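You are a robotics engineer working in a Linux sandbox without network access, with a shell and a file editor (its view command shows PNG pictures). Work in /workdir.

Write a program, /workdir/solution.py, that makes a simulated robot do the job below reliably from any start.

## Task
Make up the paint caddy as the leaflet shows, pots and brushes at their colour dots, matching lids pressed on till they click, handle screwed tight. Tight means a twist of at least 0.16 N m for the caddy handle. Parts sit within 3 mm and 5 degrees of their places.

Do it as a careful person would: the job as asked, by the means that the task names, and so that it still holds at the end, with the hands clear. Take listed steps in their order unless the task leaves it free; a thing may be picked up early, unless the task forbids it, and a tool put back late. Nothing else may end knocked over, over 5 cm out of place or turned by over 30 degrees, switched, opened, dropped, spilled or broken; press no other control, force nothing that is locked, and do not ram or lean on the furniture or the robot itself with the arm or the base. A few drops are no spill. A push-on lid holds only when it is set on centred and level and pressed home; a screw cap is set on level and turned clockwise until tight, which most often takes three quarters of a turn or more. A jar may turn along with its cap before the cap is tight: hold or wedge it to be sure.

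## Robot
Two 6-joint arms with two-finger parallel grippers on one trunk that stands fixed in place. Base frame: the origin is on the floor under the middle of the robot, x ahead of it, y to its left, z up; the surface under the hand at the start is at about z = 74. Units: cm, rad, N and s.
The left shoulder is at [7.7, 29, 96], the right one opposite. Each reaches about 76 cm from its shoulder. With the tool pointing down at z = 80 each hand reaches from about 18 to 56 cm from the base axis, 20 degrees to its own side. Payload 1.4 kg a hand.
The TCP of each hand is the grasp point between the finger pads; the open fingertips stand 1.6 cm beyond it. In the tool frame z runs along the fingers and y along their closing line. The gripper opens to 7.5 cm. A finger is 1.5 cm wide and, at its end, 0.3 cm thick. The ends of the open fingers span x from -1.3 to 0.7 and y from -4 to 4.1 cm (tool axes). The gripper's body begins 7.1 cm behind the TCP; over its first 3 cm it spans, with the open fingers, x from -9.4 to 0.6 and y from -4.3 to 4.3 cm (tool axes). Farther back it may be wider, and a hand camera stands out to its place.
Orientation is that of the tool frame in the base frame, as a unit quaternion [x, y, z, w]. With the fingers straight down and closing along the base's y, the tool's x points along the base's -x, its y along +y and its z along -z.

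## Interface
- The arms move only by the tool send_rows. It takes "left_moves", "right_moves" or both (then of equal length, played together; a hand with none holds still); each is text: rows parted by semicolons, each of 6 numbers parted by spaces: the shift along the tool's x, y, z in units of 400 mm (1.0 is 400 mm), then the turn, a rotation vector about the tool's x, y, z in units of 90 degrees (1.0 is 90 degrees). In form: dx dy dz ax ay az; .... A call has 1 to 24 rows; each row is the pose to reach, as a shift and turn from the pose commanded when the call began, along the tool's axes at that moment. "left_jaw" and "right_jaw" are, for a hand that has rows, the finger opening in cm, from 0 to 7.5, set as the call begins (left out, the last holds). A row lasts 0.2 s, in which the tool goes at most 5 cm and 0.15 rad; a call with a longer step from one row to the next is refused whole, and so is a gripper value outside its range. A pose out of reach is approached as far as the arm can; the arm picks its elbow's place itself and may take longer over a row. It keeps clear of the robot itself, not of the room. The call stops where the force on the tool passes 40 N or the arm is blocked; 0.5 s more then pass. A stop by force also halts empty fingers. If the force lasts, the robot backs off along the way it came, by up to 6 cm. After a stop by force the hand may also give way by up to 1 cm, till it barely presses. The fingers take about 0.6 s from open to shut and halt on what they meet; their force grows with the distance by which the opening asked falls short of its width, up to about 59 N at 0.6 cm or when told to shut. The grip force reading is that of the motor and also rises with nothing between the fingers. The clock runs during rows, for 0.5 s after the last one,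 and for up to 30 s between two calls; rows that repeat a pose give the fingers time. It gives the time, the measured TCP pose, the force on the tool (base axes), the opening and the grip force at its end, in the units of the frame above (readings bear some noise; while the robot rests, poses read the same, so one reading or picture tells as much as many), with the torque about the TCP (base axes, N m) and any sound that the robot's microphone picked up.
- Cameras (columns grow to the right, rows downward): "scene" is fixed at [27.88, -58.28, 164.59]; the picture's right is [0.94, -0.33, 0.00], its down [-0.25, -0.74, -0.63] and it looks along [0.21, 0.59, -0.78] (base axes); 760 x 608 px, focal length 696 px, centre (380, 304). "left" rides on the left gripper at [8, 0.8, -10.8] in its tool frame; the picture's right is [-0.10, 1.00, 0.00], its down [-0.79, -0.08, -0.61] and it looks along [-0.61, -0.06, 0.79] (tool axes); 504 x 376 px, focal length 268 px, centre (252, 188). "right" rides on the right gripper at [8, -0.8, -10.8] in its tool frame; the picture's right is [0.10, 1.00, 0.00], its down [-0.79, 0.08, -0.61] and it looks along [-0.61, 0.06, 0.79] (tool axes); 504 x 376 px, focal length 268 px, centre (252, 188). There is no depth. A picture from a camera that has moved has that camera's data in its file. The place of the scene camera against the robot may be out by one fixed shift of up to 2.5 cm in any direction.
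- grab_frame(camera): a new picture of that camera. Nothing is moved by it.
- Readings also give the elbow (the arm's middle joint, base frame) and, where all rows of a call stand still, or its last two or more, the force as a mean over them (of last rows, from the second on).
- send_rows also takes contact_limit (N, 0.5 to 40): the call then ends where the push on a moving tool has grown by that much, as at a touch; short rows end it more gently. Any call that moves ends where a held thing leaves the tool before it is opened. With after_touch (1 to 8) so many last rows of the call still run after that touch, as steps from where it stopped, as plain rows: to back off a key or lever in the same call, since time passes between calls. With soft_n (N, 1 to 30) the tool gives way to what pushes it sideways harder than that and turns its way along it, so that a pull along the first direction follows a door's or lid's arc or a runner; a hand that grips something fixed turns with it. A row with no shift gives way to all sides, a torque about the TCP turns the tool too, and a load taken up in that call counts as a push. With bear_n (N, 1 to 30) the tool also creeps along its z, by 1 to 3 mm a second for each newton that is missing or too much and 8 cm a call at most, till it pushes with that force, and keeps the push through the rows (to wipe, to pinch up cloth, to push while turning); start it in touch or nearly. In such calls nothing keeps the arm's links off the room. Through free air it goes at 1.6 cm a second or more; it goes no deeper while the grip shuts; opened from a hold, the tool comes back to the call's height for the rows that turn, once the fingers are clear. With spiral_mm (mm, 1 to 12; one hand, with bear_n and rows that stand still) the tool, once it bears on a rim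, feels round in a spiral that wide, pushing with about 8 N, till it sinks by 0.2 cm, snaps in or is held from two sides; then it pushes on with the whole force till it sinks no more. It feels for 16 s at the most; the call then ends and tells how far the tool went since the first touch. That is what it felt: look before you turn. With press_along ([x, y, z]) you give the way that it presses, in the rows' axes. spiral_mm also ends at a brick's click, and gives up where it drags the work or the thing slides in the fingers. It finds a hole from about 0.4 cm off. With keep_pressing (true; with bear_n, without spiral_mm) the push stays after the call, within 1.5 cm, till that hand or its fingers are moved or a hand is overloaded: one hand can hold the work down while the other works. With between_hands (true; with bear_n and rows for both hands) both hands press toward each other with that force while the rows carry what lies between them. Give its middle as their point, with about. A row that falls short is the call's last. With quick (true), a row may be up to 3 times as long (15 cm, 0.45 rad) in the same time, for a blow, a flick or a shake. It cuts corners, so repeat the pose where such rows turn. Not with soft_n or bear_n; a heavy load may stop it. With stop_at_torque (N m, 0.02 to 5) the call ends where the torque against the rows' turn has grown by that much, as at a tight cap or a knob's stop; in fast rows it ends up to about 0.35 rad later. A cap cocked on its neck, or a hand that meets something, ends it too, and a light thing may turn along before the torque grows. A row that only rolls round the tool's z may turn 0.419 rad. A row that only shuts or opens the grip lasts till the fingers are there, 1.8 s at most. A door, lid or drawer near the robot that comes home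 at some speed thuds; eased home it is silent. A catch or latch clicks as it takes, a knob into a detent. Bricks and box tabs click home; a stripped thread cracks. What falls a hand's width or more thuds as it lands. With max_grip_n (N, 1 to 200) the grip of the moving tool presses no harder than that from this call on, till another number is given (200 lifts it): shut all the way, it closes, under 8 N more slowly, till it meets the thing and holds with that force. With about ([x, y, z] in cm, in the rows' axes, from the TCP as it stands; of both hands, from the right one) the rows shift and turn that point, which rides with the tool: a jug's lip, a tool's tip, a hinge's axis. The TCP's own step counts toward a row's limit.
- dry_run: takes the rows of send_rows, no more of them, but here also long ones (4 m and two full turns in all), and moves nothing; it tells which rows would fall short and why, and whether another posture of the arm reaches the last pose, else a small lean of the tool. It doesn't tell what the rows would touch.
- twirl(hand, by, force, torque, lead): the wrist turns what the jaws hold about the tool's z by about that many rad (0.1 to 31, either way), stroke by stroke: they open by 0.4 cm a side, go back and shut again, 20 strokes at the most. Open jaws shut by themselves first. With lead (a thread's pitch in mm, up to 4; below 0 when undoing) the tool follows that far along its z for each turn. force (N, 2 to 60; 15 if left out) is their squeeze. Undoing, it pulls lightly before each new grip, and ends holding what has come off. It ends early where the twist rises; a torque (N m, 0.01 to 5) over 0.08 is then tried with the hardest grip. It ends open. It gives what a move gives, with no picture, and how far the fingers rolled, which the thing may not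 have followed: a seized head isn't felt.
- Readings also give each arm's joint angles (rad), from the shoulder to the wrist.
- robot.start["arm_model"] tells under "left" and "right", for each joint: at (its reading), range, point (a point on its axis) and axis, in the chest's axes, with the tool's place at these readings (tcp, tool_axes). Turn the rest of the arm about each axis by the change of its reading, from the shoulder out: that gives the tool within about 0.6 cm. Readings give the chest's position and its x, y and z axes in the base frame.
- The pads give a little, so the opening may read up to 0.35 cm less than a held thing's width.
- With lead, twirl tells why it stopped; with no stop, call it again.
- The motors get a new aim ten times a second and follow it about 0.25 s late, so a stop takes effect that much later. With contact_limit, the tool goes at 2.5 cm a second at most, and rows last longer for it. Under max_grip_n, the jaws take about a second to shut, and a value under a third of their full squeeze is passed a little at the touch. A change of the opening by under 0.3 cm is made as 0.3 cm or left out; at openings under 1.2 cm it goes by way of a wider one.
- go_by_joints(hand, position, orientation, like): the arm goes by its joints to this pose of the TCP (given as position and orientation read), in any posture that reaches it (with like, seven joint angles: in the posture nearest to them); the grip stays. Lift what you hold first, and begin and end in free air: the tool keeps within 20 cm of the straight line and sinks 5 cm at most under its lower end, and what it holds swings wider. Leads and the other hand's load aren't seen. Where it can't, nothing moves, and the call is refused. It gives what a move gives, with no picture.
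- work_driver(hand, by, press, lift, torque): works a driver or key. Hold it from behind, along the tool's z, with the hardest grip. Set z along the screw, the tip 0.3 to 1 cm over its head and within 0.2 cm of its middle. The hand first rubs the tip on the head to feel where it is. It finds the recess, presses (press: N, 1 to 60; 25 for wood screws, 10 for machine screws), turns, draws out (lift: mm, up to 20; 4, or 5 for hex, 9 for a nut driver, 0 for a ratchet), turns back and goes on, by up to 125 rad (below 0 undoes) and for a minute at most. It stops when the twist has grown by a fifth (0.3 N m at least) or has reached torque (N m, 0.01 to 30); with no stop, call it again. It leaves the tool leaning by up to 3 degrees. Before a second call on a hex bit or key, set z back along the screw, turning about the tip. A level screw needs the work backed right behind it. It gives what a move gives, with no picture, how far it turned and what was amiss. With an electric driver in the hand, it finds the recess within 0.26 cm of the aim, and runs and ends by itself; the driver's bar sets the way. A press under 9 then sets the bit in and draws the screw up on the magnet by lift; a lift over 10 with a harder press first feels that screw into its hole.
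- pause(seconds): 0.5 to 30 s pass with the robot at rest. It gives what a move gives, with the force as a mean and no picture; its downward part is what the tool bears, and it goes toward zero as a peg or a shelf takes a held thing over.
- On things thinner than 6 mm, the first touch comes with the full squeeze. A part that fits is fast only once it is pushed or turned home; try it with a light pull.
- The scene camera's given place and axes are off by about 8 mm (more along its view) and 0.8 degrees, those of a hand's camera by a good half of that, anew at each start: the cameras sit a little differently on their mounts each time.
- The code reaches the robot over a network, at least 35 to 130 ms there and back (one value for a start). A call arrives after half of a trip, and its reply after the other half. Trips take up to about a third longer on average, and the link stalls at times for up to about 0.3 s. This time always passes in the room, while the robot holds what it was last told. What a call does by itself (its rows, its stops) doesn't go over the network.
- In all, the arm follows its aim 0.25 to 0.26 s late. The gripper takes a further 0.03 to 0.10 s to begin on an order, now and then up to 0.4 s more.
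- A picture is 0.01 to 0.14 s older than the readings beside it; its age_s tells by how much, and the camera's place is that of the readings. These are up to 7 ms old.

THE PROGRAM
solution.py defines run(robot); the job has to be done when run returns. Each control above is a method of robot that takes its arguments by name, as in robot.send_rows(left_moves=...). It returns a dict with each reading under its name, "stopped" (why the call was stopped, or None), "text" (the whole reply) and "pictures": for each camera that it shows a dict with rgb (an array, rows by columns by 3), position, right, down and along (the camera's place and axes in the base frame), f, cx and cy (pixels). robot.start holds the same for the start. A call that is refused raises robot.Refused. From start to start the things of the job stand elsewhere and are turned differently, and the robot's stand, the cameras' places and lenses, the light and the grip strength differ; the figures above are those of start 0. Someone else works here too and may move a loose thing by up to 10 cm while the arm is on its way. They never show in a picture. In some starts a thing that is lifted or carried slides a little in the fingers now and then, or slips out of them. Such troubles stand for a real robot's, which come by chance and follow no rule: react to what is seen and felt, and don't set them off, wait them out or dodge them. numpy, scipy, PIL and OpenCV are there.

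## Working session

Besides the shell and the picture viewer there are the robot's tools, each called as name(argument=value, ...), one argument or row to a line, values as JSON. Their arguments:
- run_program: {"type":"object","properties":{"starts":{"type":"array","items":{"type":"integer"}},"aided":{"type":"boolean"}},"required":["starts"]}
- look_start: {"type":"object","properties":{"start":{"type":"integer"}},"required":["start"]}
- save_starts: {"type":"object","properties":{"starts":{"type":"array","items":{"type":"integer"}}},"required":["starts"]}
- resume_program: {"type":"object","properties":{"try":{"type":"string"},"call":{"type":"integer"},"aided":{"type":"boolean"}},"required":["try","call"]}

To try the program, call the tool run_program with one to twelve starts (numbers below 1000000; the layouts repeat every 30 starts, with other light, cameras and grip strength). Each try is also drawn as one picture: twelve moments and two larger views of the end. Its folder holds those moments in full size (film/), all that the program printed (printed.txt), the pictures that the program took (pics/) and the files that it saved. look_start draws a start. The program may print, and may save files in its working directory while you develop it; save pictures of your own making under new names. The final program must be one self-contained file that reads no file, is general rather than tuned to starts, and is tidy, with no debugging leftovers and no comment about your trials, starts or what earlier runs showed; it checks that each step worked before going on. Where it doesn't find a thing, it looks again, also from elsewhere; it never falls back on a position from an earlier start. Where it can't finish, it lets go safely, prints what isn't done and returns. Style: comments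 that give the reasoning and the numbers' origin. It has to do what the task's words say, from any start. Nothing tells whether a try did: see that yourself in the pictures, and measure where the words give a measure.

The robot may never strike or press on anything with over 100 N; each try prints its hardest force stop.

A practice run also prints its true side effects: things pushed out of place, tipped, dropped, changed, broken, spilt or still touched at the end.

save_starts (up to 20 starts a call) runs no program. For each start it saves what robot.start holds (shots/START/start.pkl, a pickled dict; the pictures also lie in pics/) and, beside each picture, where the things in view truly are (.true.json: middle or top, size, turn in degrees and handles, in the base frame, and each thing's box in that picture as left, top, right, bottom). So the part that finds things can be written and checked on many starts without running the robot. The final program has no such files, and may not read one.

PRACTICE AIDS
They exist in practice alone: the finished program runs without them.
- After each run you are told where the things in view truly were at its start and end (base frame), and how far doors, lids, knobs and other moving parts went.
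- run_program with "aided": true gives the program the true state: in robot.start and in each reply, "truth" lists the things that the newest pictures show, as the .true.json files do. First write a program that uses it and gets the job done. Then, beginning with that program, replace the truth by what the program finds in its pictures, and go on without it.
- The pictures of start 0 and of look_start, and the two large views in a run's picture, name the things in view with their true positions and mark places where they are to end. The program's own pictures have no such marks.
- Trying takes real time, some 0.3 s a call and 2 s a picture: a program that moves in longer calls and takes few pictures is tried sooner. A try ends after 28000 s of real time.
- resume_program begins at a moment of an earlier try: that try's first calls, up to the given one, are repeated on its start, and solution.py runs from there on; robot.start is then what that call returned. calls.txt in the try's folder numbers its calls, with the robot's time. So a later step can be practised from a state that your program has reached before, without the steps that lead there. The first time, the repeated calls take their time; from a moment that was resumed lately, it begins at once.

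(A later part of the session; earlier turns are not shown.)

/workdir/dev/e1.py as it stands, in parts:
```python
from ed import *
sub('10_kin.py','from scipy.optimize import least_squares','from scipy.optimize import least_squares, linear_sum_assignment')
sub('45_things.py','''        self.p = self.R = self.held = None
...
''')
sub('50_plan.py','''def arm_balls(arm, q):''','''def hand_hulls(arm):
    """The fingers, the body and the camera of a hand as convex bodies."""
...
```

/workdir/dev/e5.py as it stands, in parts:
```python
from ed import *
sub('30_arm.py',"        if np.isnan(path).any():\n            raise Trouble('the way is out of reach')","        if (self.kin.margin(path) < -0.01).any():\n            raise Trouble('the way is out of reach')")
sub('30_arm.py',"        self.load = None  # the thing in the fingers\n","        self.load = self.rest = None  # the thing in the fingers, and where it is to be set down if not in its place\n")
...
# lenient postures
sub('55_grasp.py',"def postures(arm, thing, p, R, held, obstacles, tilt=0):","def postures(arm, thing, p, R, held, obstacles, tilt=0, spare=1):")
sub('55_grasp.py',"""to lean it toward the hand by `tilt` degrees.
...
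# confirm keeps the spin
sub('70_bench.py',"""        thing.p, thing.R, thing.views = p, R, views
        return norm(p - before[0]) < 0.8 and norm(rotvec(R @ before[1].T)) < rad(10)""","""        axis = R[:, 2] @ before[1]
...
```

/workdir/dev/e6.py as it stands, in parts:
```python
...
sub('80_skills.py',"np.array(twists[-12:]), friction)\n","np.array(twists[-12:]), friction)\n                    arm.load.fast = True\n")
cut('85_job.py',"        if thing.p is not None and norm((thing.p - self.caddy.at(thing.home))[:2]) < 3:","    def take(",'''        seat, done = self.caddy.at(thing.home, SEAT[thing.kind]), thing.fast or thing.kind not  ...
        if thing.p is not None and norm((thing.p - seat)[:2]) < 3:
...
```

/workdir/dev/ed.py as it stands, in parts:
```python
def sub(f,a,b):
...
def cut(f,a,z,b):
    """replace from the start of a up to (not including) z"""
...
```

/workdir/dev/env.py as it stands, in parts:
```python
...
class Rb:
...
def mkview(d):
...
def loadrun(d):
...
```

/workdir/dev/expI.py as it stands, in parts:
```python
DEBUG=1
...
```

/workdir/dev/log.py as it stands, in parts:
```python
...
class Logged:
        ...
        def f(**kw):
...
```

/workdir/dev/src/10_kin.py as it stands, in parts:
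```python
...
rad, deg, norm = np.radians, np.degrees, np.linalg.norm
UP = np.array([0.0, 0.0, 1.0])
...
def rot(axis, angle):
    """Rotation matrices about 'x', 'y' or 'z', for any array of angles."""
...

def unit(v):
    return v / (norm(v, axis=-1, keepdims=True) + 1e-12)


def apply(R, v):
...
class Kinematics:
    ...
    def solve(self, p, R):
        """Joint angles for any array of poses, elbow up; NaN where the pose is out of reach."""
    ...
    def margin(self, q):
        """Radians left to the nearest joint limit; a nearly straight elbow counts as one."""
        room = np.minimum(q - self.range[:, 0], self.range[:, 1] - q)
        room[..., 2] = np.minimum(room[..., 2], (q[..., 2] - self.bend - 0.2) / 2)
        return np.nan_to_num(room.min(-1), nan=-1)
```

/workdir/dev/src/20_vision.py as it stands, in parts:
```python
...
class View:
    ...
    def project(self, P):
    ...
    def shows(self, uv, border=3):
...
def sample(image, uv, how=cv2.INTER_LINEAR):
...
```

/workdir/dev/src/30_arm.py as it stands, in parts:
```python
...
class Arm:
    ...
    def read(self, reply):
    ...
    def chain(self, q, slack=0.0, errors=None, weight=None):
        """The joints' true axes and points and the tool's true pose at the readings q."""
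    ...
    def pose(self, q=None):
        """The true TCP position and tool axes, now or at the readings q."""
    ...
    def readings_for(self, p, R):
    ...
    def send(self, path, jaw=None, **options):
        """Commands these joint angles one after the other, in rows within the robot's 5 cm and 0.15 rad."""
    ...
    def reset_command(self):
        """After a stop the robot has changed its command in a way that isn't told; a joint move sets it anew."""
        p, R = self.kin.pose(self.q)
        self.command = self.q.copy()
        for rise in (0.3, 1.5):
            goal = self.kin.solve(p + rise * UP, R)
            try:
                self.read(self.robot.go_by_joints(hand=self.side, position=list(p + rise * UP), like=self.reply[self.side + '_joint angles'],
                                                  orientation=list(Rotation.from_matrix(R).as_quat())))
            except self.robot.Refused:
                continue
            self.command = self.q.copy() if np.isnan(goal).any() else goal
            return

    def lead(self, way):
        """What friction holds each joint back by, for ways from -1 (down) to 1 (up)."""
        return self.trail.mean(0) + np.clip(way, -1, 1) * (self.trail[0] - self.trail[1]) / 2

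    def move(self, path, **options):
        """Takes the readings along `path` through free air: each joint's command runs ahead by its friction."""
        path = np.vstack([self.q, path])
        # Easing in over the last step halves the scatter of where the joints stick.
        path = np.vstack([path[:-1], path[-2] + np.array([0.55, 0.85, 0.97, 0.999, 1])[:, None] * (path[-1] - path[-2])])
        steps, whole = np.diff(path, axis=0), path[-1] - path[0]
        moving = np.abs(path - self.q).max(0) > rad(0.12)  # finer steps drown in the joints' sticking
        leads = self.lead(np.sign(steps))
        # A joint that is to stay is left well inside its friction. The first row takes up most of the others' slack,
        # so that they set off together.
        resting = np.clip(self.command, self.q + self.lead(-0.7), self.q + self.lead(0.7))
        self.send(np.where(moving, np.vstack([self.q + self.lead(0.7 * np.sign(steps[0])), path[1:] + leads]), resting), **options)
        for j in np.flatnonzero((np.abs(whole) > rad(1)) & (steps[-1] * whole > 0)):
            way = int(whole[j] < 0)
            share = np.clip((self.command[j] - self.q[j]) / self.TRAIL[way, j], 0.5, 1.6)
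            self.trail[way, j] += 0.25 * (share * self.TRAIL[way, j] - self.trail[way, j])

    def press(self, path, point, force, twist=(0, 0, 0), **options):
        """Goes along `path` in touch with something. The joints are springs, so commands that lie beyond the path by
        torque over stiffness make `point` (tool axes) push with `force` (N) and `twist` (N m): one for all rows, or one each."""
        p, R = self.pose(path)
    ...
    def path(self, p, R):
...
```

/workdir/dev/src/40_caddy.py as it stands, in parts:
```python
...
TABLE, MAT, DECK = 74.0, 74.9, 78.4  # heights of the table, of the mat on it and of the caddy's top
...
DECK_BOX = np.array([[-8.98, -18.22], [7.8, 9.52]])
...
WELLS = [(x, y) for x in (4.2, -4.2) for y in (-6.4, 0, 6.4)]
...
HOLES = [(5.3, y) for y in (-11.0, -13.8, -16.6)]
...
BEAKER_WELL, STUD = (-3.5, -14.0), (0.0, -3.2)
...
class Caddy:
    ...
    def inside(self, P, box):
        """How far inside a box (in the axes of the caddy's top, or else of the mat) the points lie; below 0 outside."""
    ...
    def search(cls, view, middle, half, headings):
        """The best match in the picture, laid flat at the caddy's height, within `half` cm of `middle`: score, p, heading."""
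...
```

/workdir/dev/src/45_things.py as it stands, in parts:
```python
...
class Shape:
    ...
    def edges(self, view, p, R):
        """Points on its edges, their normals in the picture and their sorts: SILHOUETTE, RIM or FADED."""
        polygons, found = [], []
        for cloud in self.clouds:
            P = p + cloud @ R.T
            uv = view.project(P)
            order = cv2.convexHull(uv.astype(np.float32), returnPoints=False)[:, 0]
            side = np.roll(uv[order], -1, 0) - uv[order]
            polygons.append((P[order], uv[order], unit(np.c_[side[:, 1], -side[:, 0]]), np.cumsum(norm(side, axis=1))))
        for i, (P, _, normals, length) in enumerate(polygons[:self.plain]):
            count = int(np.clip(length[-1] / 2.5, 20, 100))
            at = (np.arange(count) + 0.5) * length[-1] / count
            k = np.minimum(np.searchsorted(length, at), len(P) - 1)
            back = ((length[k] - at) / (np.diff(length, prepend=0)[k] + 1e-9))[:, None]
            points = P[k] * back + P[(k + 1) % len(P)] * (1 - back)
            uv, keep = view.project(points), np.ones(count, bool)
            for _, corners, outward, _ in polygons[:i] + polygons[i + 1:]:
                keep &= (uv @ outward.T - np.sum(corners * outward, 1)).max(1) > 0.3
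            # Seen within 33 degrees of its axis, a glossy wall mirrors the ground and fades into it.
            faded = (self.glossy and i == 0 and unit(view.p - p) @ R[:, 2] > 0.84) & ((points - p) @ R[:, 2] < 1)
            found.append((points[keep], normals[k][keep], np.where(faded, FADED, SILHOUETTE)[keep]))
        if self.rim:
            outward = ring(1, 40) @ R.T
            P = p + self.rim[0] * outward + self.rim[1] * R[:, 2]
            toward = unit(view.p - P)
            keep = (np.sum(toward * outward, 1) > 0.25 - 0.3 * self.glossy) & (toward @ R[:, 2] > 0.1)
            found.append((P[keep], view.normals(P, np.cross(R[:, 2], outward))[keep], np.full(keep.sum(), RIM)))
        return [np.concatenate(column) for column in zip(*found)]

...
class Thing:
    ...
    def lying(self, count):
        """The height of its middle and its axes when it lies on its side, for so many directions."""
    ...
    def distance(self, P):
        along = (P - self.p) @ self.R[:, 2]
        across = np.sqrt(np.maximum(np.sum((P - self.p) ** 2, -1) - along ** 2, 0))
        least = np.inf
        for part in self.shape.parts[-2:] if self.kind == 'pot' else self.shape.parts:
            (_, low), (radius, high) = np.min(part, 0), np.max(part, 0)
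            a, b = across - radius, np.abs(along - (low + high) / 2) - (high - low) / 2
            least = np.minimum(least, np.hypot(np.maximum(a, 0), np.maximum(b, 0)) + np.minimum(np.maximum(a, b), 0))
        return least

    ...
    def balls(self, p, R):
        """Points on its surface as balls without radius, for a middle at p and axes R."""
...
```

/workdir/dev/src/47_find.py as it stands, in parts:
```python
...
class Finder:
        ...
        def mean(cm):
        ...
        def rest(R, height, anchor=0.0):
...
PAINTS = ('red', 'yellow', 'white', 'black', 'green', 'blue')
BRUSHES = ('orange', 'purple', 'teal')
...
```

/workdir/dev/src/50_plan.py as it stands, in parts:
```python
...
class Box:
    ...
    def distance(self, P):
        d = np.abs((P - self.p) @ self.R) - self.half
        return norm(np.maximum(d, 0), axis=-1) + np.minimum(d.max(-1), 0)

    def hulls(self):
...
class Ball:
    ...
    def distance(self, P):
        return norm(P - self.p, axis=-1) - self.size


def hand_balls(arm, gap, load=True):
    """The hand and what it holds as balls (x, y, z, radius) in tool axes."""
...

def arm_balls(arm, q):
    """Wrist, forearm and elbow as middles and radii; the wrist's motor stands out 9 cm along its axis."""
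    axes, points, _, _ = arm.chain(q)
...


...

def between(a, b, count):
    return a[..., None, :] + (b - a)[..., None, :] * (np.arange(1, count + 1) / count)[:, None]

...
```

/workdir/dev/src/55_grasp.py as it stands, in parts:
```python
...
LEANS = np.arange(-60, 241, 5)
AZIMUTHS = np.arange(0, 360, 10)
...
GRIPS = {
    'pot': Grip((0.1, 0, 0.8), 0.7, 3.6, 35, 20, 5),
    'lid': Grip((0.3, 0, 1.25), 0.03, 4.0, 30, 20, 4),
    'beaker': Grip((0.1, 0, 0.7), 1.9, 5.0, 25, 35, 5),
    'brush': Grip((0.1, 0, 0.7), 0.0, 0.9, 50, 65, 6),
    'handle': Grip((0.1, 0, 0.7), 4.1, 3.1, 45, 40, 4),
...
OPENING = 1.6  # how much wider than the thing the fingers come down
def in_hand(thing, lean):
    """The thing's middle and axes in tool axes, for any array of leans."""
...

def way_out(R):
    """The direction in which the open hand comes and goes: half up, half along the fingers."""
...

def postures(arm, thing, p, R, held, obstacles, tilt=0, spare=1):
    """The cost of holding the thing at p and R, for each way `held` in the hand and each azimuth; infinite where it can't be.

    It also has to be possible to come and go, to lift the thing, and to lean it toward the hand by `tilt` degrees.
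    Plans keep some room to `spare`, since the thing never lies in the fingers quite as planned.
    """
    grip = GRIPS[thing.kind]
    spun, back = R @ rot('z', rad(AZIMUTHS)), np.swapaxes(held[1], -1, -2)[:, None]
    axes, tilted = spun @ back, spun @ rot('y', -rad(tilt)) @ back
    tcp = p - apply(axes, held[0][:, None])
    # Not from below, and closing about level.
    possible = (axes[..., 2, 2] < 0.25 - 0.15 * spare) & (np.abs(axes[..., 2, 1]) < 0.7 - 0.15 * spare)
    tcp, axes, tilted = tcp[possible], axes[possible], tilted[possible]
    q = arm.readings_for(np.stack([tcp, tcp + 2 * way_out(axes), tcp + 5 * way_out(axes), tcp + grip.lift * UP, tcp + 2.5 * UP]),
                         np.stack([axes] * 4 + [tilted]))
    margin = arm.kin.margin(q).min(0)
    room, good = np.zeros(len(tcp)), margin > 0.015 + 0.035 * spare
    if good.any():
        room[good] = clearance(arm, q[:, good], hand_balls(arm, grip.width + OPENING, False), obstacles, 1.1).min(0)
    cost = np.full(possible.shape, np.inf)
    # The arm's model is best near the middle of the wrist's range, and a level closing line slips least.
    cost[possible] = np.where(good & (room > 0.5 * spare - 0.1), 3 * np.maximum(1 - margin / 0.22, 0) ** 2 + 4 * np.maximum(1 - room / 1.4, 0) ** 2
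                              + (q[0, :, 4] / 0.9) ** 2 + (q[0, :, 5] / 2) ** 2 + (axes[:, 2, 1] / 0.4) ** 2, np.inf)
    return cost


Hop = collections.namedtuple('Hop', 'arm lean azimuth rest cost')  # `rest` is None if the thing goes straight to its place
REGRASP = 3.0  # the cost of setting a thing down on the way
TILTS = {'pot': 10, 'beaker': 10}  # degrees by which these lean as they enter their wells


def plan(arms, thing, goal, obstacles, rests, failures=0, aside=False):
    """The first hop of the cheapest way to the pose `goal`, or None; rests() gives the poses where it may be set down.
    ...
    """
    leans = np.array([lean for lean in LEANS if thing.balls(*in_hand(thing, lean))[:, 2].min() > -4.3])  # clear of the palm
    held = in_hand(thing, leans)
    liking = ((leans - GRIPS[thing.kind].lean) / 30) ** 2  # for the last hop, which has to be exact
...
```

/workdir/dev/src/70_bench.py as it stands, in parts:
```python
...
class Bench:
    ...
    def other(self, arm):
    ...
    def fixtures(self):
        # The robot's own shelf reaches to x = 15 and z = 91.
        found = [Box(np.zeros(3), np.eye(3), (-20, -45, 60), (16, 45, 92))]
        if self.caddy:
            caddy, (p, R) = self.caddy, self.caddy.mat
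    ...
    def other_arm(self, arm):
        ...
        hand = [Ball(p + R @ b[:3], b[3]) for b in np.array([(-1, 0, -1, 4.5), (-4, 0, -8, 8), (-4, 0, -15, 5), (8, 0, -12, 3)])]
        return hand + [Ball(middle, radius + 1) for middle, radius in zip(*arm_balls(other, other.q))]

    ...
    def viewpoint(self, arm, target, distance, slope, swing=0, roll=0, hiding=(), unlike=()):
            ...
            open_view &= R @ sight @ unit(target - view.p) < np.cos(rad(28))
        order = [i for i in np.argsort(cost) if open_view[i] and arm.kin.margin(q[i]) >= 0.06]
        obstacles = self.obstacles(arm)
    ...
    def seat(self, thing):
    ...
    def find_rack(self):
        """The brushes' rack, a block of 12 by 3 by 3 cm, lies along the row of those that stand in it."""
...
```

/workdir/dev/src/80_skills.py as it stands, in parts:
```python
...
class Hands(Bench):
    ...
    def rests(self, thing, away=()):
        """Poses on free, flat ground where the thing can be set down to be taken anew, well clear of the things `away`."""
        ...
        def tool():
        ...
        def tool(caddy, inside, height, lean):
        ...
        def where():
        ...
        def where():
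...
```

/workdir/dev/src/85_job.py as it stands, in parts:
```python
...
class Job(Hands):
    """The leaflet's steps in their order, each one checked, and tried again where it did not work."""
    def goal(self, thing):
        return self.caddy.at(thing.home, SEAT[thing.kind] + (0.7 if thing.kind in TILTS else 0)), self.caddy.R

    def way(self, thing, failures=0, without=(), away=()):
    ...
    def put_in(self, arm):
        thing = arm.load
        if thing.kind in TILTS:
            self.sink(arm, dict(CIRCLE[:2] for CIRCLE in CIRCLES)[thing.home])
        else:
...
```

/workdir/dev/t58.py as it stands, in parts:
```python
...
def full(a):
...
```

```bash
cd /workdir/dev; cat > t64.py <<'E'
from env import *
def grey(view,caddy):
    grid = np.stack(np.meshgrid(np.arange(-32, 18, 1.5), np.arange(-56, 46, 1.5), [MAT - DECK]), -1).reshape(-1, 3)
    P = caddy.p + grid @ caddy.R.T
    P = P[view.shows(view.project(P)) & (caddy.inside(P, DECK_BOX) < -1) & ((P - view.p) @ view.R[:, 2] > 2)]
    ground = sample(view.rgb, view.project(P)).reshape(-1,3) / np.where(caddy.ground(P) == TABLE, 1.5, 1)[:, None]
    ground = ground[(np.ptp(ground, axis=1) < 0.45 * ground.mean(1)) & (ground.mean(1) > 50)]
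    return (np.median(ground, 0) if len(ground) > 8 else np.full(3, 130.0)),len(ground)
for run in ('019_start123','019_start125'):
    L,b=loadrun('/workdir/runs/'+run)
    for side in ('left','right'):
        o=[]
        for i,(s,vd) in enumerate(L['views'][:135]):
            if s==side and (i<24 and i%2 or i%5==4):
                v=mkview(vd); g,n=grey(v,b.caddy); fg=np.median(v.rgb[330:370,200:300].reshape(-1,3),0)
                o.append('%d:%.0f/%.2f/%.2f(f%.0f)'%(i,g.mean(),g[0]/g[1],g[2]/g[1],fg.mean()))
        print(run,side,' '.join(o))
E
python t64.py
```

```text
019_start123 left 13:135/0.98/0.98(f56) 14:146/0.98/0.98(f62) 15:137/0.98/0.99(f51) 17:156/0.98/0.98(f63) 19:147/0.98/0.99(f61) 21:147/0.97/0.98(f61) 23:144/0.98/0.99(f65) 24:133/0.97/1.00(f55) 29:131/0.98/1.00(f53) 34:132/0.97/0.99(f55) 39:136/0.98/0.99(f48) 44:137/0.97/1.00(f57) 49:136/0.98/0.98(f47) 54:136/0.97/0.99(f58) 59:159/1.04/0.96(f43) 64:158/0.98/1.00(f65) 69:133/0.97/0.98(f54) 74:148/0.97/0.98(f59) 79:141/0.97/1.00(f49) 84:144/0.98/0.97(f56) 89:138/0.97/0.97(f61) 94:127/0.97/0.97(f54) 99:146/0.98/0.97(f56) 104:135/0.99/0.95(f48) 114:138/0.98/1.00(f51) 119:135/0.98/0.98(f57) 124:136/0.98/0.99(f54)
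019_start123 right 1:119/0.99/0.98(f52) 3:120/0.99/0.96(f49) 4:110/0.99/0.98(f45) 5:120/0.99/0.98(f53) 7:112/0.99/0.99(f55) 9:118/0.99/0.97(f48) 11:118/0.99/0.98(f49) 109:117/0.99/0.98(f41) 129:156/1.24/0.81(f37) 134:115/0.99/0.99(f55)
019_start125 left 13:128/0.99/0.95(f44) 14:131/0.99/0.97(f51) 15:125/0.99/0.97(f39) 17:121/0.99/0.97(f42) 19:121/0.99/0.97(f45) 21:122/0.99/0.96(f44) 23:129/0.99/0.96(f52) 24:112/1.00/0.99(f42) 29:108/0.99/0.98(f25) 34:119/1.01/0.94(f36) 39:112/0.98/0.96(f39) 44:127/0.99/0.96(f41) 49:116/0.99/0.95(f36) 54:126/1.00/0.94(f36) 64:124/0.99/0.95(f37) 84:142/0.99/0.97(f36) 89:118/0.99/0.96(f37) 94:121/0.99/0.97(f31) 104:124/0.99/0.95(f34) 109:125/0.99/0.97(f37) 114:117/0.99/0.95(f33) 119:123/0.98/0.96(f39) 124:125/0.98/0.97(f37) 129:116/0.99/0.95(f33) 134:132/0.99/0.96(f43)
019_start125 right 1:132/0.97/0.96(f57) 3:134/0.97/0.95(f56) 4:131/0.98/0.96(f55) 5:142/0.98/0.96(f62) 7:143/0.98/0.96(f65) 9:138/0.97/0.95(f55) 11:133/0.97/0.95(f55) 59:118/0.97/0.96(f48) 69:141/0.97/0.95(f51) 74:137/0.97/0.93(f55) 79:151/0.97/0.94(f61) 99:141/0.98/0.96(f46)
```

```bash
cd /workdir/dev; cat > t65.py <<'E'
import glob,re,numpy as np
for d in sorted(glob.glob('/workdir/runs/01[6-9]*/out.txt')):
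    n=0; o=[]; name=''
    for l in open(d):
        if ' plan ' in l: name=l.split(' plan')[0]
        if l.startswith('  at '): n=0
        m=re.search(r'\[v(\d+) c\d+\]  held (\d+) (\d+) \[(.*?)\] \[(.*?)\]',l)
        if m:
            n+=1; dp=np.array(m[4].split(),float); dr=np.array(m[5].split(),float)
            if n==2 and (np.linalg.norm(dp)>.25 or np.linalg.norm(dr)>4): o.append('%s v%s %s %s'%(name,m[1],dp,dr))
    if o: print(d[-20:-8],*o,sep=' | ')
E
python t65.py; grep -l "no longer in\|left the\|leaves" ../runs/*/out.txt
```

```text
017_start106 | grey beaker v26 [0.51 0.02 0.08] [-0.7  2.4  0.4]
018_start102 | brown handle v26 [ 0.11  0.04 -0.27] [0.1 2.  0.2]
018_start104 | purple brush v36 [-0.14 -0.   -0.46] [ 0.1  3.4 -0.1] | teal brush v42 [-0.13 -0.01 -0.54] [0.1 3.9 0. ]
018_start105 | purple brush v36 [-0.11 -0.   -0.3 ] [-0.1  2.4 -0. ] | teal brush v42 [-0.01  0.   -0.31] [-0.2  0.7  0. ]
018_start108 | green lid v70 [ 0.12  0.01 -0.22] [ 1.   1.7 -0.8]
018_start109 | black pot v45 [ 0.21  0.01 -0.23] [  1.1 -11.   -0.9]
019_start120 | teal brush v100 [ 0.18 -0.   -0.64] [-0.   1.3  0.1]
019_start121 | white lid v50 [ 0.16  0.03 -0.24] [ 0.3  0.4 -0.1] | purple brush v85 [ 0.01 -0.02 -0.58] [0.1 1.  0.1] | teal brush v91 [-0.07 -0.01 -0.37] [0.1 1.9 0.1]
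019_start122 | black pot v46 [ 0.4  -0.02  1.19] [-0.6  0.9  0.5] | white lid v58 [ 0.14  0.   -0.26] [0.1 2.2 0.1] | teal brush v107 [ 0.03 -0.01 -0.52] [0.  0.7 0.2]
019_start124 | teal brush v118 [ 0.01 -0.02 -0.42] [-0.1  0.5  0.1] | brown handle v129 [-0.18 -0.05  0.36] [ 0.2 -2.2 -0.6]
019_start125 | teal brush v99 [-0.   -0.03 -0.6 ] [-0.1  1.1  0.2]
019_start126 | grey beaker v100 [ 0.04 -0.02 -0.25] [-0.2 -1.7 -0.2] | purple brush v110 [ 0.26 -0.01 -0.19] [-0.1  1.9 -0. ] | teal brush v120 [ 0.24 -0.03 -0.46] [-0.1  1.8  0.1]
019_start127 | white lid v51 [ 0.12 -0.01 -0.25] [-0.1  0.3  0.2] | purple brush v93 [ 0.11 -0.02 -0.5 ] [-0.1  0.9  0.1]
019_start129 | black lid v71 [ 0.15 -0.02 -0.24] [ 0.1  1.5 -0.2]
```

```bash
cd /workdir/dev; python - <<'E'
from ed import *
sub('10_kin.py',"""a nearly straight elbow counts as one.\"\"\"""","""an elbow within 20 degrees of straight counts as one, since
        there the joints' friction reads as 40 N and more on the tool.\"\"\"""")
sub('10_kin.py',"(q[..., 2] - self.bend - 0.2) / 2","(q[..., 2] - self.bend - 0.35) / 2")
cut('30_arm.py',"        for rise in (0.3, 1.5):","    def lead(","""        # It is refused too near the robot's body or the other hand, so shifts away from those come next.
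        for shift in ((0, 0, 0.3), (0, 0, 1.5), (2.5, 0, 1.5), (1, 3 * np.sign(self.kin.base[1]), 2), (-2, 0, 3), (4, 0, 5)):
            goal = self.kin.solve(p + shift, R)
            try:
                self.read(self.robot.go_by_joints(hand=self.side, position=list(p + shift), like=self.reply[self.side + '_joint angles'],
                                                  orientation=list(Rotation.from_matrix(R).as_quat())))
            except self.robot.Refused:
                continue
            self.command = self.q.copy() if np.isnan(goal).any() else goal
            return

""")
sub('30_arm.py',"""        self.send(np.where(moving, np.vstack([self.q + self.lead(0.7 * np.sign(steps[0])), path[1:] + leads]), resting), **options)
""","""        try:
            self.send(np.where(moving, np.vstack([self.q + self.lead(0.7 * np.sign(steps[0])), path[1:] + leads]), resting), **options)
        except Trouble as why:
            # At the end of a lift at long reach, friction alone adds up to a lag that the robot takes for a blocked arm.
            start, end, now = self.pose(np.array([path[0], path[-1], self.q]))[0]
            if 'blocked' in str(why) and now[2] > start[2] + 1 and norm(now - end) < 1.8:
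                return
            raise
""")
cut('50_plan.py',"def arm_balls(","def between(",'''ARM_RADII = np.array([3.6, 3.6, 5, 6, 4.5, 4.5, 4.5])
# The robot's own shelf. The robot refuses commands that come within 1.6 cm of it, and a command leads the hand by 1 cm.
SHELF = Box(np.zeros(3), np.eye(3), (-20, -45, 60), (15 + 2.4, 45, 91 + 2.4))


def arm_middles(axes, points):
    """Middles of balls of ARM_RADII round wrist, elbow and forearm; the wrist's motor stands out 9 cm along its axis."""
    elbow, hinge, wrist, out = points[..., 2, :], points[..., 3, :], points[..., 4, :], -axes[..., 4, :]
    return np.stack([wrist + 3 * out, wrist + 7 * out, hinge] + [elbow + t * (hinge - elbow) for t in (0, 0.25, 0.5, 0.75)], -2)


def clearance(arm, q, balls, obstacles, reaching=0.0):
    """The least distance (cm) of hand and arm from the obstacles, for each row of readings q.

    When `reaching` for something, the fingertips count as that much farther from the ground than they are.
    """
    def middles(axes, points, p, R):
        return np.concatenate([p[..., None, :] + balls[:, :3] @ np.swapaxes(R, -1, -2), arm_middles(axes, points)], -2)
    q = np.nan_to_num(q)
    P, radii = middles(*arm.chain(q)), np.r_[balls[:, 3], ARM_RADII]
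    grace = np.r_[reaching * (balls[:, 2] > -2), 0 * ARM_RADII]
    least = np.minimum((P[..., 2] - radii + grace).min(-1) - TABLE, 6)
    least = np.minimum(least, (SHELF.distance(middles(*arm.kin.chain(q))) - radii).min(-1))  # it goes by its readings
    low, high = P.reshape(-1, 3).min(0), P.reshape(-1, 3).max(0)
    for obstacle in obstacles:
        if norm(obstacle.p - np.clip(obstacle.p, low, high)) < obstacle.size + 9:
            least = np.minimum(least, (obstacle.distance(P) - radii + grace * getattr(obstacle, 'ground', 0)).min(-1))
    return least


''')
sub('70_bench.py',"""        # The robot's own shelf reaches to x = 15 and z = 91.
        found = [Box(np.zeros(3), np.eye(3), (-20, -45, 60), (16, 45, 92))]
""","""        found = []
""")
sub('70_bench.py',"zip(*arm_balls(other, other.q))","zip(arm_middles(*other.chain(other.q)[:2]), ARM_RADII)")
sub('70_bench.py',"arm.kin.margin(q[i]) >= 0.06]","arm.kin.margin(q[i]) >= 0.08]")
sub('55_grasp.py',"""    leans = np.array([lean for lean in LEANS if thing.balls(*in_hand(thing, lean))[:, 2].min() > -4.3])  # clear of the palm
""","""    leans = np.array([lean for lean in LEANS if fits_hand(thing, lean)])
""")
sub('55_grasp.py',"def way_out(R):",'''def fits_hand(thing, lean):
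    """Whether the thing stays clear of the palm and, beside that, of the camera."""
    x, _, z, _ = thing.balls(*in_hand(thing, lean)).T
    return np.all((z > -4.3) | (x > 2) & (z > -7))


def way_out(R):''')
sub('55_grasp.py',"TILTS = {'pot': 10, 'beaker': 10}  # degrees by which these lean as they enter their wells","TILTS = {'pot': 10, 'beaker': 10, 'lid': 8}  # degrees by which these lean as they are put in or on")
sub('85_job.py',"(0.7 if thing.kind in TILTS else 0)","(0.7 if thing.kind in ('pot', 'beaker') else 0)")
sub('85_job.py',"        if thing.kind in TILTS:\n","        if thing.kind in ('pot', 'beaker'):\n")
E
cat > t66.py <<'E'
from env import *
from multiprocessing import Pool
def mkjob(run):
    L,b0=loadrun('/workdir/runs/'+run); b=Job(Rb(L['start'])); b.arms=b0.arms; b.caddy=b0.caddy; b.surveyed=True
    for k,(p,R,lost,pl) in L['views'][24][1]['things'].items(): b.things[k].p,b.things[k].R,b.things[k].lost=p,R,False
    for i,c in enumerate(PAINTS): b.things['pot',c].home=b.things['lid',c].home=WELLS[i]
    for i,c in enumerate(BRUSHES): b.things['brush',c].home=HOLES[i]
    b.things['beaker','grey'].home,b.things['handle','brown'].home=BEAKER_WELL,STUD
    b.find_rack(); return b
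def one(a):
    run,x,y=a; b=mkjob(run); h=b.things['handle','brown']
    for t in b.things.values():
        if t is not h: b.seat(t)
    o=[]
    for ht,R in h.lying(12):
        p=np.array([x,y,0.]); p[2]=b.caddy.ground(p)+ht; h.p,h.R=p,R; hop=b.way(h)
        o.append('%4.1f'%hop.cost if hop else ' -- ')
    return '%s cad %s h %d %d '%(run[-3:],b.caddy.p[:2].round(0),x,y)+' '.join(o)
if __name__=='__main__':
    with Pool(2) as p:
        for r in p.imap(one,[(r,x,y) for r,ys in (('019_start127',(38,47)),('019_start124',(30,44))) for y in ys for x in (62,68,73)]): print(r)
E
time python t66.py
```

```text
Still running in the background as job /tmp/bash_jobs.1000/3594d1237ab6 (pid 22369).
```

```bash
cat /tmp/bash_jobs.1000/3594d1237ab6/stdout /tmp/bash_jobs.1000/3594d1237ab6/stderr; top -bn1 | head -12
```

```text
top - 21:19:22 up  5:32,  0 users,  load average: 2.01, 2.00, 1.60
Tasks: 85 total, 3 running, 82 sleep, 0 d-sleep, 0 stopped, 0 zombie
%Cpu(s): 97.7 us,  0.0 sy,  0.0 ni,  0.0 id,  0.0 wa,  0.0 hi,  2.3 si,  0.0 st 
MiB Mem :   3984.7 total,   3306.9 free,    541.5 used,    370.5 buff/cache     
MiB Swap:      0.0 total,      0.0 free,      0.0 used.   3443.2 avail Mem 

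  PID USER      PR  NI    VIRT    RES    SHR S  %CPU  %MEM     TIME+ COMMAND
22376 agent     20   0  537564 137348  17512 R 100.0   3.4  17:58.20 python3.13
22377 agent     20   0  536540 136340  17512 R  96.1   3.3  17:57.59 python3.13
    1 root      10 -10   66988  14484   9976 S   0.0   0.4   1:45.66 process_a+
    2 root      20   0       0      0      0 S   0.0   0.0   0:00.00 kthreadd
    3 root      20   0       0      0      0 S   0.0   0.0   0:00.00 pool_work+
```

```bash
kill -- -$(cat /tmp/bash_jobs.1000/3594d1237ab6/pid); sleep 1; cd /workdir/dev; cat > t67.py <<'E'
from t66 import *
import cProfile,pstats
b=mkjob('019_start127'); h=b.things['handle','brown']
for t in b.things.values():
    if t is not h: b.seat(t)
print(len(b.rests(h)))
pr=cProfile.Profile(); pr.enable(); print(b.way(h)); pr.disable(); pstats.Stats(pr).sort_stats('cumtime').print_stats(12)
E
python t67.py | cut -c1-150 | grep -v '^$'
```

```text
300
Hop(arm=<env.Arm object at 0x7f0dd2879940>, lean=np.int64(135), azimuth=np.int64(350), rest=(array([36.  , 30.  , 75.27]), array([[ 0.3 , -0.4 ,  0.86
       [-0.4 ,  0.77,  0.5 ],
       [-0.86, -0.5 ,  0.06]])), cost=np.float64(8.464534332088725))
         670258 function calls (670241 primitive calls) in 34.113 seconds
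   Ordered by: cumulative time
   List reduced from 205 to 12 due to restriction <12>
   ncalls  tottime  percall  cumtime  percall filename:lineno(function)
        1    0.001    0.001   34.113   34.113 /workdir/dev/src/85_job.py:11(way)
        1    0.051    0.051   34.111   34.111 /workdir/dev/src/55_grasp.py:71(plan)
      604    0.246    0.000   33.979    0.056 /workdir/dev/src/55_grasp.py:40(postures)
      453    0.746    0.002   30.798    0.068 /workdir/dev/src/50_plan.py:55(clearance)
    27899   15.403    0.001   15.403    0.001 {method 'reduce' of 'numpy.ufunc' objects}
     3053    8.860    0.003   13.065    0.004 /workdir/dev/src/45_things.py:98(distance)
     1894    2.888    0.002   11.834    0.006 /workdir/dev/src/50_plan.py:10(distance)
     2347    0.015    0.000    7.178    0.003 {method 'max' of 'numpy.ndarray' objects}
```

```bash
cd /workdir/dev; python - <<'E'
from ed import *
cut('55_grasp.py',"def postures(","Hop = ",'''def postures(arm, thing, p, R, held, obstacles, tilt=0, spare=1):
    """The cost of holding the thing at p and R, for each way `held` in the hand and each azimuth; infinite where it can't be.

    It also has to be possible to come and go, to lift the thing, and to lean it toward the hand by `tilt` degrees.
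    Plans keep some room to `spare`, since the thing never lies in the fingers quite as planned.
    With `obstacles` None, only the joints' ranges count.
    """
    grip = GRIPS[thing.kind]
    spun, back = R @ rot('z', rad(AZIMUTHS)), np.swapaxes(held[1], -1, -2)[:, None]
    axes, tilted = spun @ back, spun @ rot('y', -rad(tilt)) @ back
    tcp = p - apply(axes, held[0][:, None])
    leaning = p + 1.2 * UP - apply(tilted, held[0][:, None])
    # Not from below, and closing about level.
    possible = (axes[..., 2, 2] < 0.25 - 0.15 * spare) & (np.abs(axes[..., 2, 1]) < 0.7 - 0.15 * spare)
    tcp, axes, leaning, tilted = tcp[possible], axes[possible], leaning[possible], tilted[possible]
    q = arm.readings_for(np.stack([tcp, tcp + 2 * way_out(axes), tcp + 5 * way_out(axes), tcp + grip.lift * UP, leaning]),
                         np.stack([axes] * 4 + [tilted]))
    margin = arm.kin.margin(q).min(0)
    room, good = np.full(len(tcp), 6.0), margin > 0.015 + 0.035 * spare
    if good.any() and obstacles is not None:
        room[good] = clearance(arm, q[:, good], hand_balls(arm, grip.width + OPENING, False), obstacles, 1.1).min(0)
    cost = np.full(possible.shape, np.inf)
    # The arm's model is best near the middle of the wrist's range, and a level closing line slips least.
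    cost[possible] = np.where(good & (room > 0.5 * spare - 0.1), 3 * np.maximum(1 - margin / 0.2, 0) ** 2 + 4 * np.maximum(1 - room / 1.4, 0) ** 2
                              + (q[0, :, 4] / 0.9) ** 2 + (q[0, :, 5] / 2) ** 2 + (axes[:, 2, 1] / 0.4) ** 2, np.inf)
    return cost


''')
cut('55_grasp.py',"def plan(",None,'''def cheapest(cost, places, aside):
    """The total and the stops of the best way from stop 0 to stop 1 in four hops at most, given the cost of holding the
    thing at each stop in each manner. A hop keeps its manner. With `aside` the direct hop is ruled out."""
    steps = np.array([(row + cost).min(1) for row in cost]) + REGRASP + 0.02 * norm(places[:, None] - places, axis=-1)
    steps[:, 0] = np.inf
    steps[0, 1] += np.inf if aside else 0
    left, ways = steps[:, 1], [[stop, 1] for stop in range(len(cost))]
    for _ in range(3):
        total = steps + left
        ways = [[stop] + ways[then] if total[stop, then] < left[stop] else ways[stop] for stop, then in enumerate(total.argmin(1))]
        left = np.minimum(left, total.min(1))
    return left[0], ways[0]


def plan(arms, thing, goal, obstacles, rests, failures=0, aside=False):
    """The first hop of the cheapest way to the pose `goal`, or None; rests() gives the poses where it may be set down.

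    After failures the costs are shuffled a little, so that another way is tried. With `aside` it must go to a rest first.
    """
    leans = np.array([lean for lean in LEANS if fits_hand(thing, lean)])
    held = in_hand(thing, leans)

    def costs(stop, obstacles, tilt=0):
        return np.concatenate([postures(arm, thing, *stop, held, obstacles, tilt) for arm in arms])
    stops = [(thing.p, thing.R), goal]
    first = costs(stops[0], obstacles)
    first += np.random.default_rng(failures).uniform(0, min(failures, 3), first.shape)
    liking = np.tile(((leans - GRIPS[thing.kind].lean) / 30) ** 2, len(arms))  # for the last hop, which has to be exact
    cost = np.array([first.min(1), costs(goal, obstacles, TILTS.get(thing.kind, 0)).min(1) + liking])
    total, way = cheapest(cost, np.array([thing.p, goal[0]]), aside)
    if total > 2 * REGRASP + 1.5 and np.isfinite(cost.min(1)).all():
        stops += rests()
        # Clearances take long to work out, so that is done only for the rests that lie on the best way so far.
        cost, unchecked = np.vstack([cost] + [costs(stop, None).min(1) for stop in stops[2:]]), set(range(2, len(stops)))
        while True:
            total, way = cheapest(cost, np.array([p for p, _ in stops]), aside)
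            if not np.isfinite(total) or not unchecked.intersection(way):
                break
            for stop in unchecked.intersection(way):
                cost[stop] = costs(stops[stop], obstacles).min(1)
            unchecked -= set(way)
    if not np.isfinite(total):
        return None
    manner = (cost[0] + cost[way[1]]).argmin()
    hop = Hop(arms[manner // len(leans)], leans[manner % len(leans)], AZIMUTHS[first[manner].argmin()], None if way[1] == 1 else stops[way[1]], total)
    if DEBUG: print(thing.name, 'plan %.1f' % total, hop.arm.side, hop.lean, hop.azimuth, len(way) - 1, hop.rest and (hop.rest[0].round(0), hop.rest[1][:, 2]))
    return hop
''')
sub('50_plan.py',"""        d = np.abs((P - self.p) @ self.R) - self.half
        return norm(np.maximum(d, 0), axis=-1) + np.minimum(d.max(-1), 0)
""","""        d = np.abs((P - self.p) @ self.R) - self.half
        return length(np.maximum(d, 0)) + np.minimum(np.maximum(np.maximum(d[..., 0], d[..., 1]), d[..., 2]), 0)
""")
sub('50_plan.py',"return norm(P - self.p, axis=-1) - self.size","return length(P - self.p) - self.size")
sub('45_things.py',"np.sum((P - self.p) ** 2, -1) - along ** 2","length(P - self.p) ** 2 - along ** 2")
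sub('10_kin.py',"""def unit(v):
    return v / (norm(v, axis=-1, keepdims=True) + 1e-12)
""","""def length(v):
    return np.sqrt(np.einsum('...i,...i', v, v))


def unit(v):
    return v / (length(v)[..., None] + 1e-12)
""")
sub('45_things.py',"for i, (P, _, normals, length) in enumerate(polygons[:self.plain]):","for i, (P, _, normals, arc) in enumerate(polygons[:self.plain]):")
sub('45_things.py',"""            count = int(np.clip(length[-1] / 2.5, 20, 100))
            at = (np.arange(count) + 0.5) * length[-1] / count
            k = np.minimum(np.searchsorted(length, at), len(P) - 1)
            back = ((length[k] - at) / (np.diff(length, prepend=0)[k] + 1e-9))[:, None]
""","""            count = int(np.clip(arc[-1] / 2.5, 20, 100))
            at = (np.arange(count) + 0.5) * arc[-1] / count
            k = np.minimum(np.searchsorted(arc, at), len(P) - 1)
            back = ((arc[k] - at) / (np.diff(arc, prepend=0)[k] + 1e-9))[:, None]
""")
sub('50_plan.py',"""    low, high = P.reshape(-1, 3).min(0), P.reshape(-1, 3).max(0)
""","""    low, high = np.transpose([(P[..., i].min(), P[..., i].max()) for i in range(3)])
""")
E
python t67.py | cut -c1-150 | grep -v '^$' | head -16
```

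```text
300
Hop(arm=<env.Arm object at 0x7f139fc01a90>, lean=np.int64(135), azimuth=np.int64(350), rest=(array([36.  , 30.  , 75.27]), array([[ 0.3 , -0.4 ,  0.86
       [-0.4 ,  0.77,  0.5 ],
       [-0.86, -0.5 ,  0.06]])), cost=np.float64(8.424146496753545))
         251991 function calls (251974 primitive calls) in 3.574 seconds
   Ordered by: cumulative time
   List reduced from 218 to 12 due to restriction <12>
   ncalls  tottime  percall  cumtime  percall filename:lineno(function)
        1    0.001    0.001    3.574    3.574 /workdir/dev/src/85_job.py:11(way)
        1    0.002    0.002    3.573    3.573 /workdir/dev/src/55_grasp.py:87(plan)
      304    0.007    0.000    3.447    0.011 /workdir/dev/src/55_grasp.py:95(costs)
      608    0.189    0.000    3.440    0.006 /workdir/dev/src/55_grasp.py:40(postures)
      608    0.099    0.000    2.397    0.004 /workdir/dev/src/30_arm.py:76(readings_for)
     1223    0.100    0.000    1.969    0.002 /workdir/dev/src/30_arm.py:62(true_angles)
     1223    0.645    0.001    1.869    0.002 /workdir/dev/src/30_arm.py:52(weight)
     1237    0.518    0.000    1.215    0.001 /workdir/dev/src/10_kin.py:78(chain)
```

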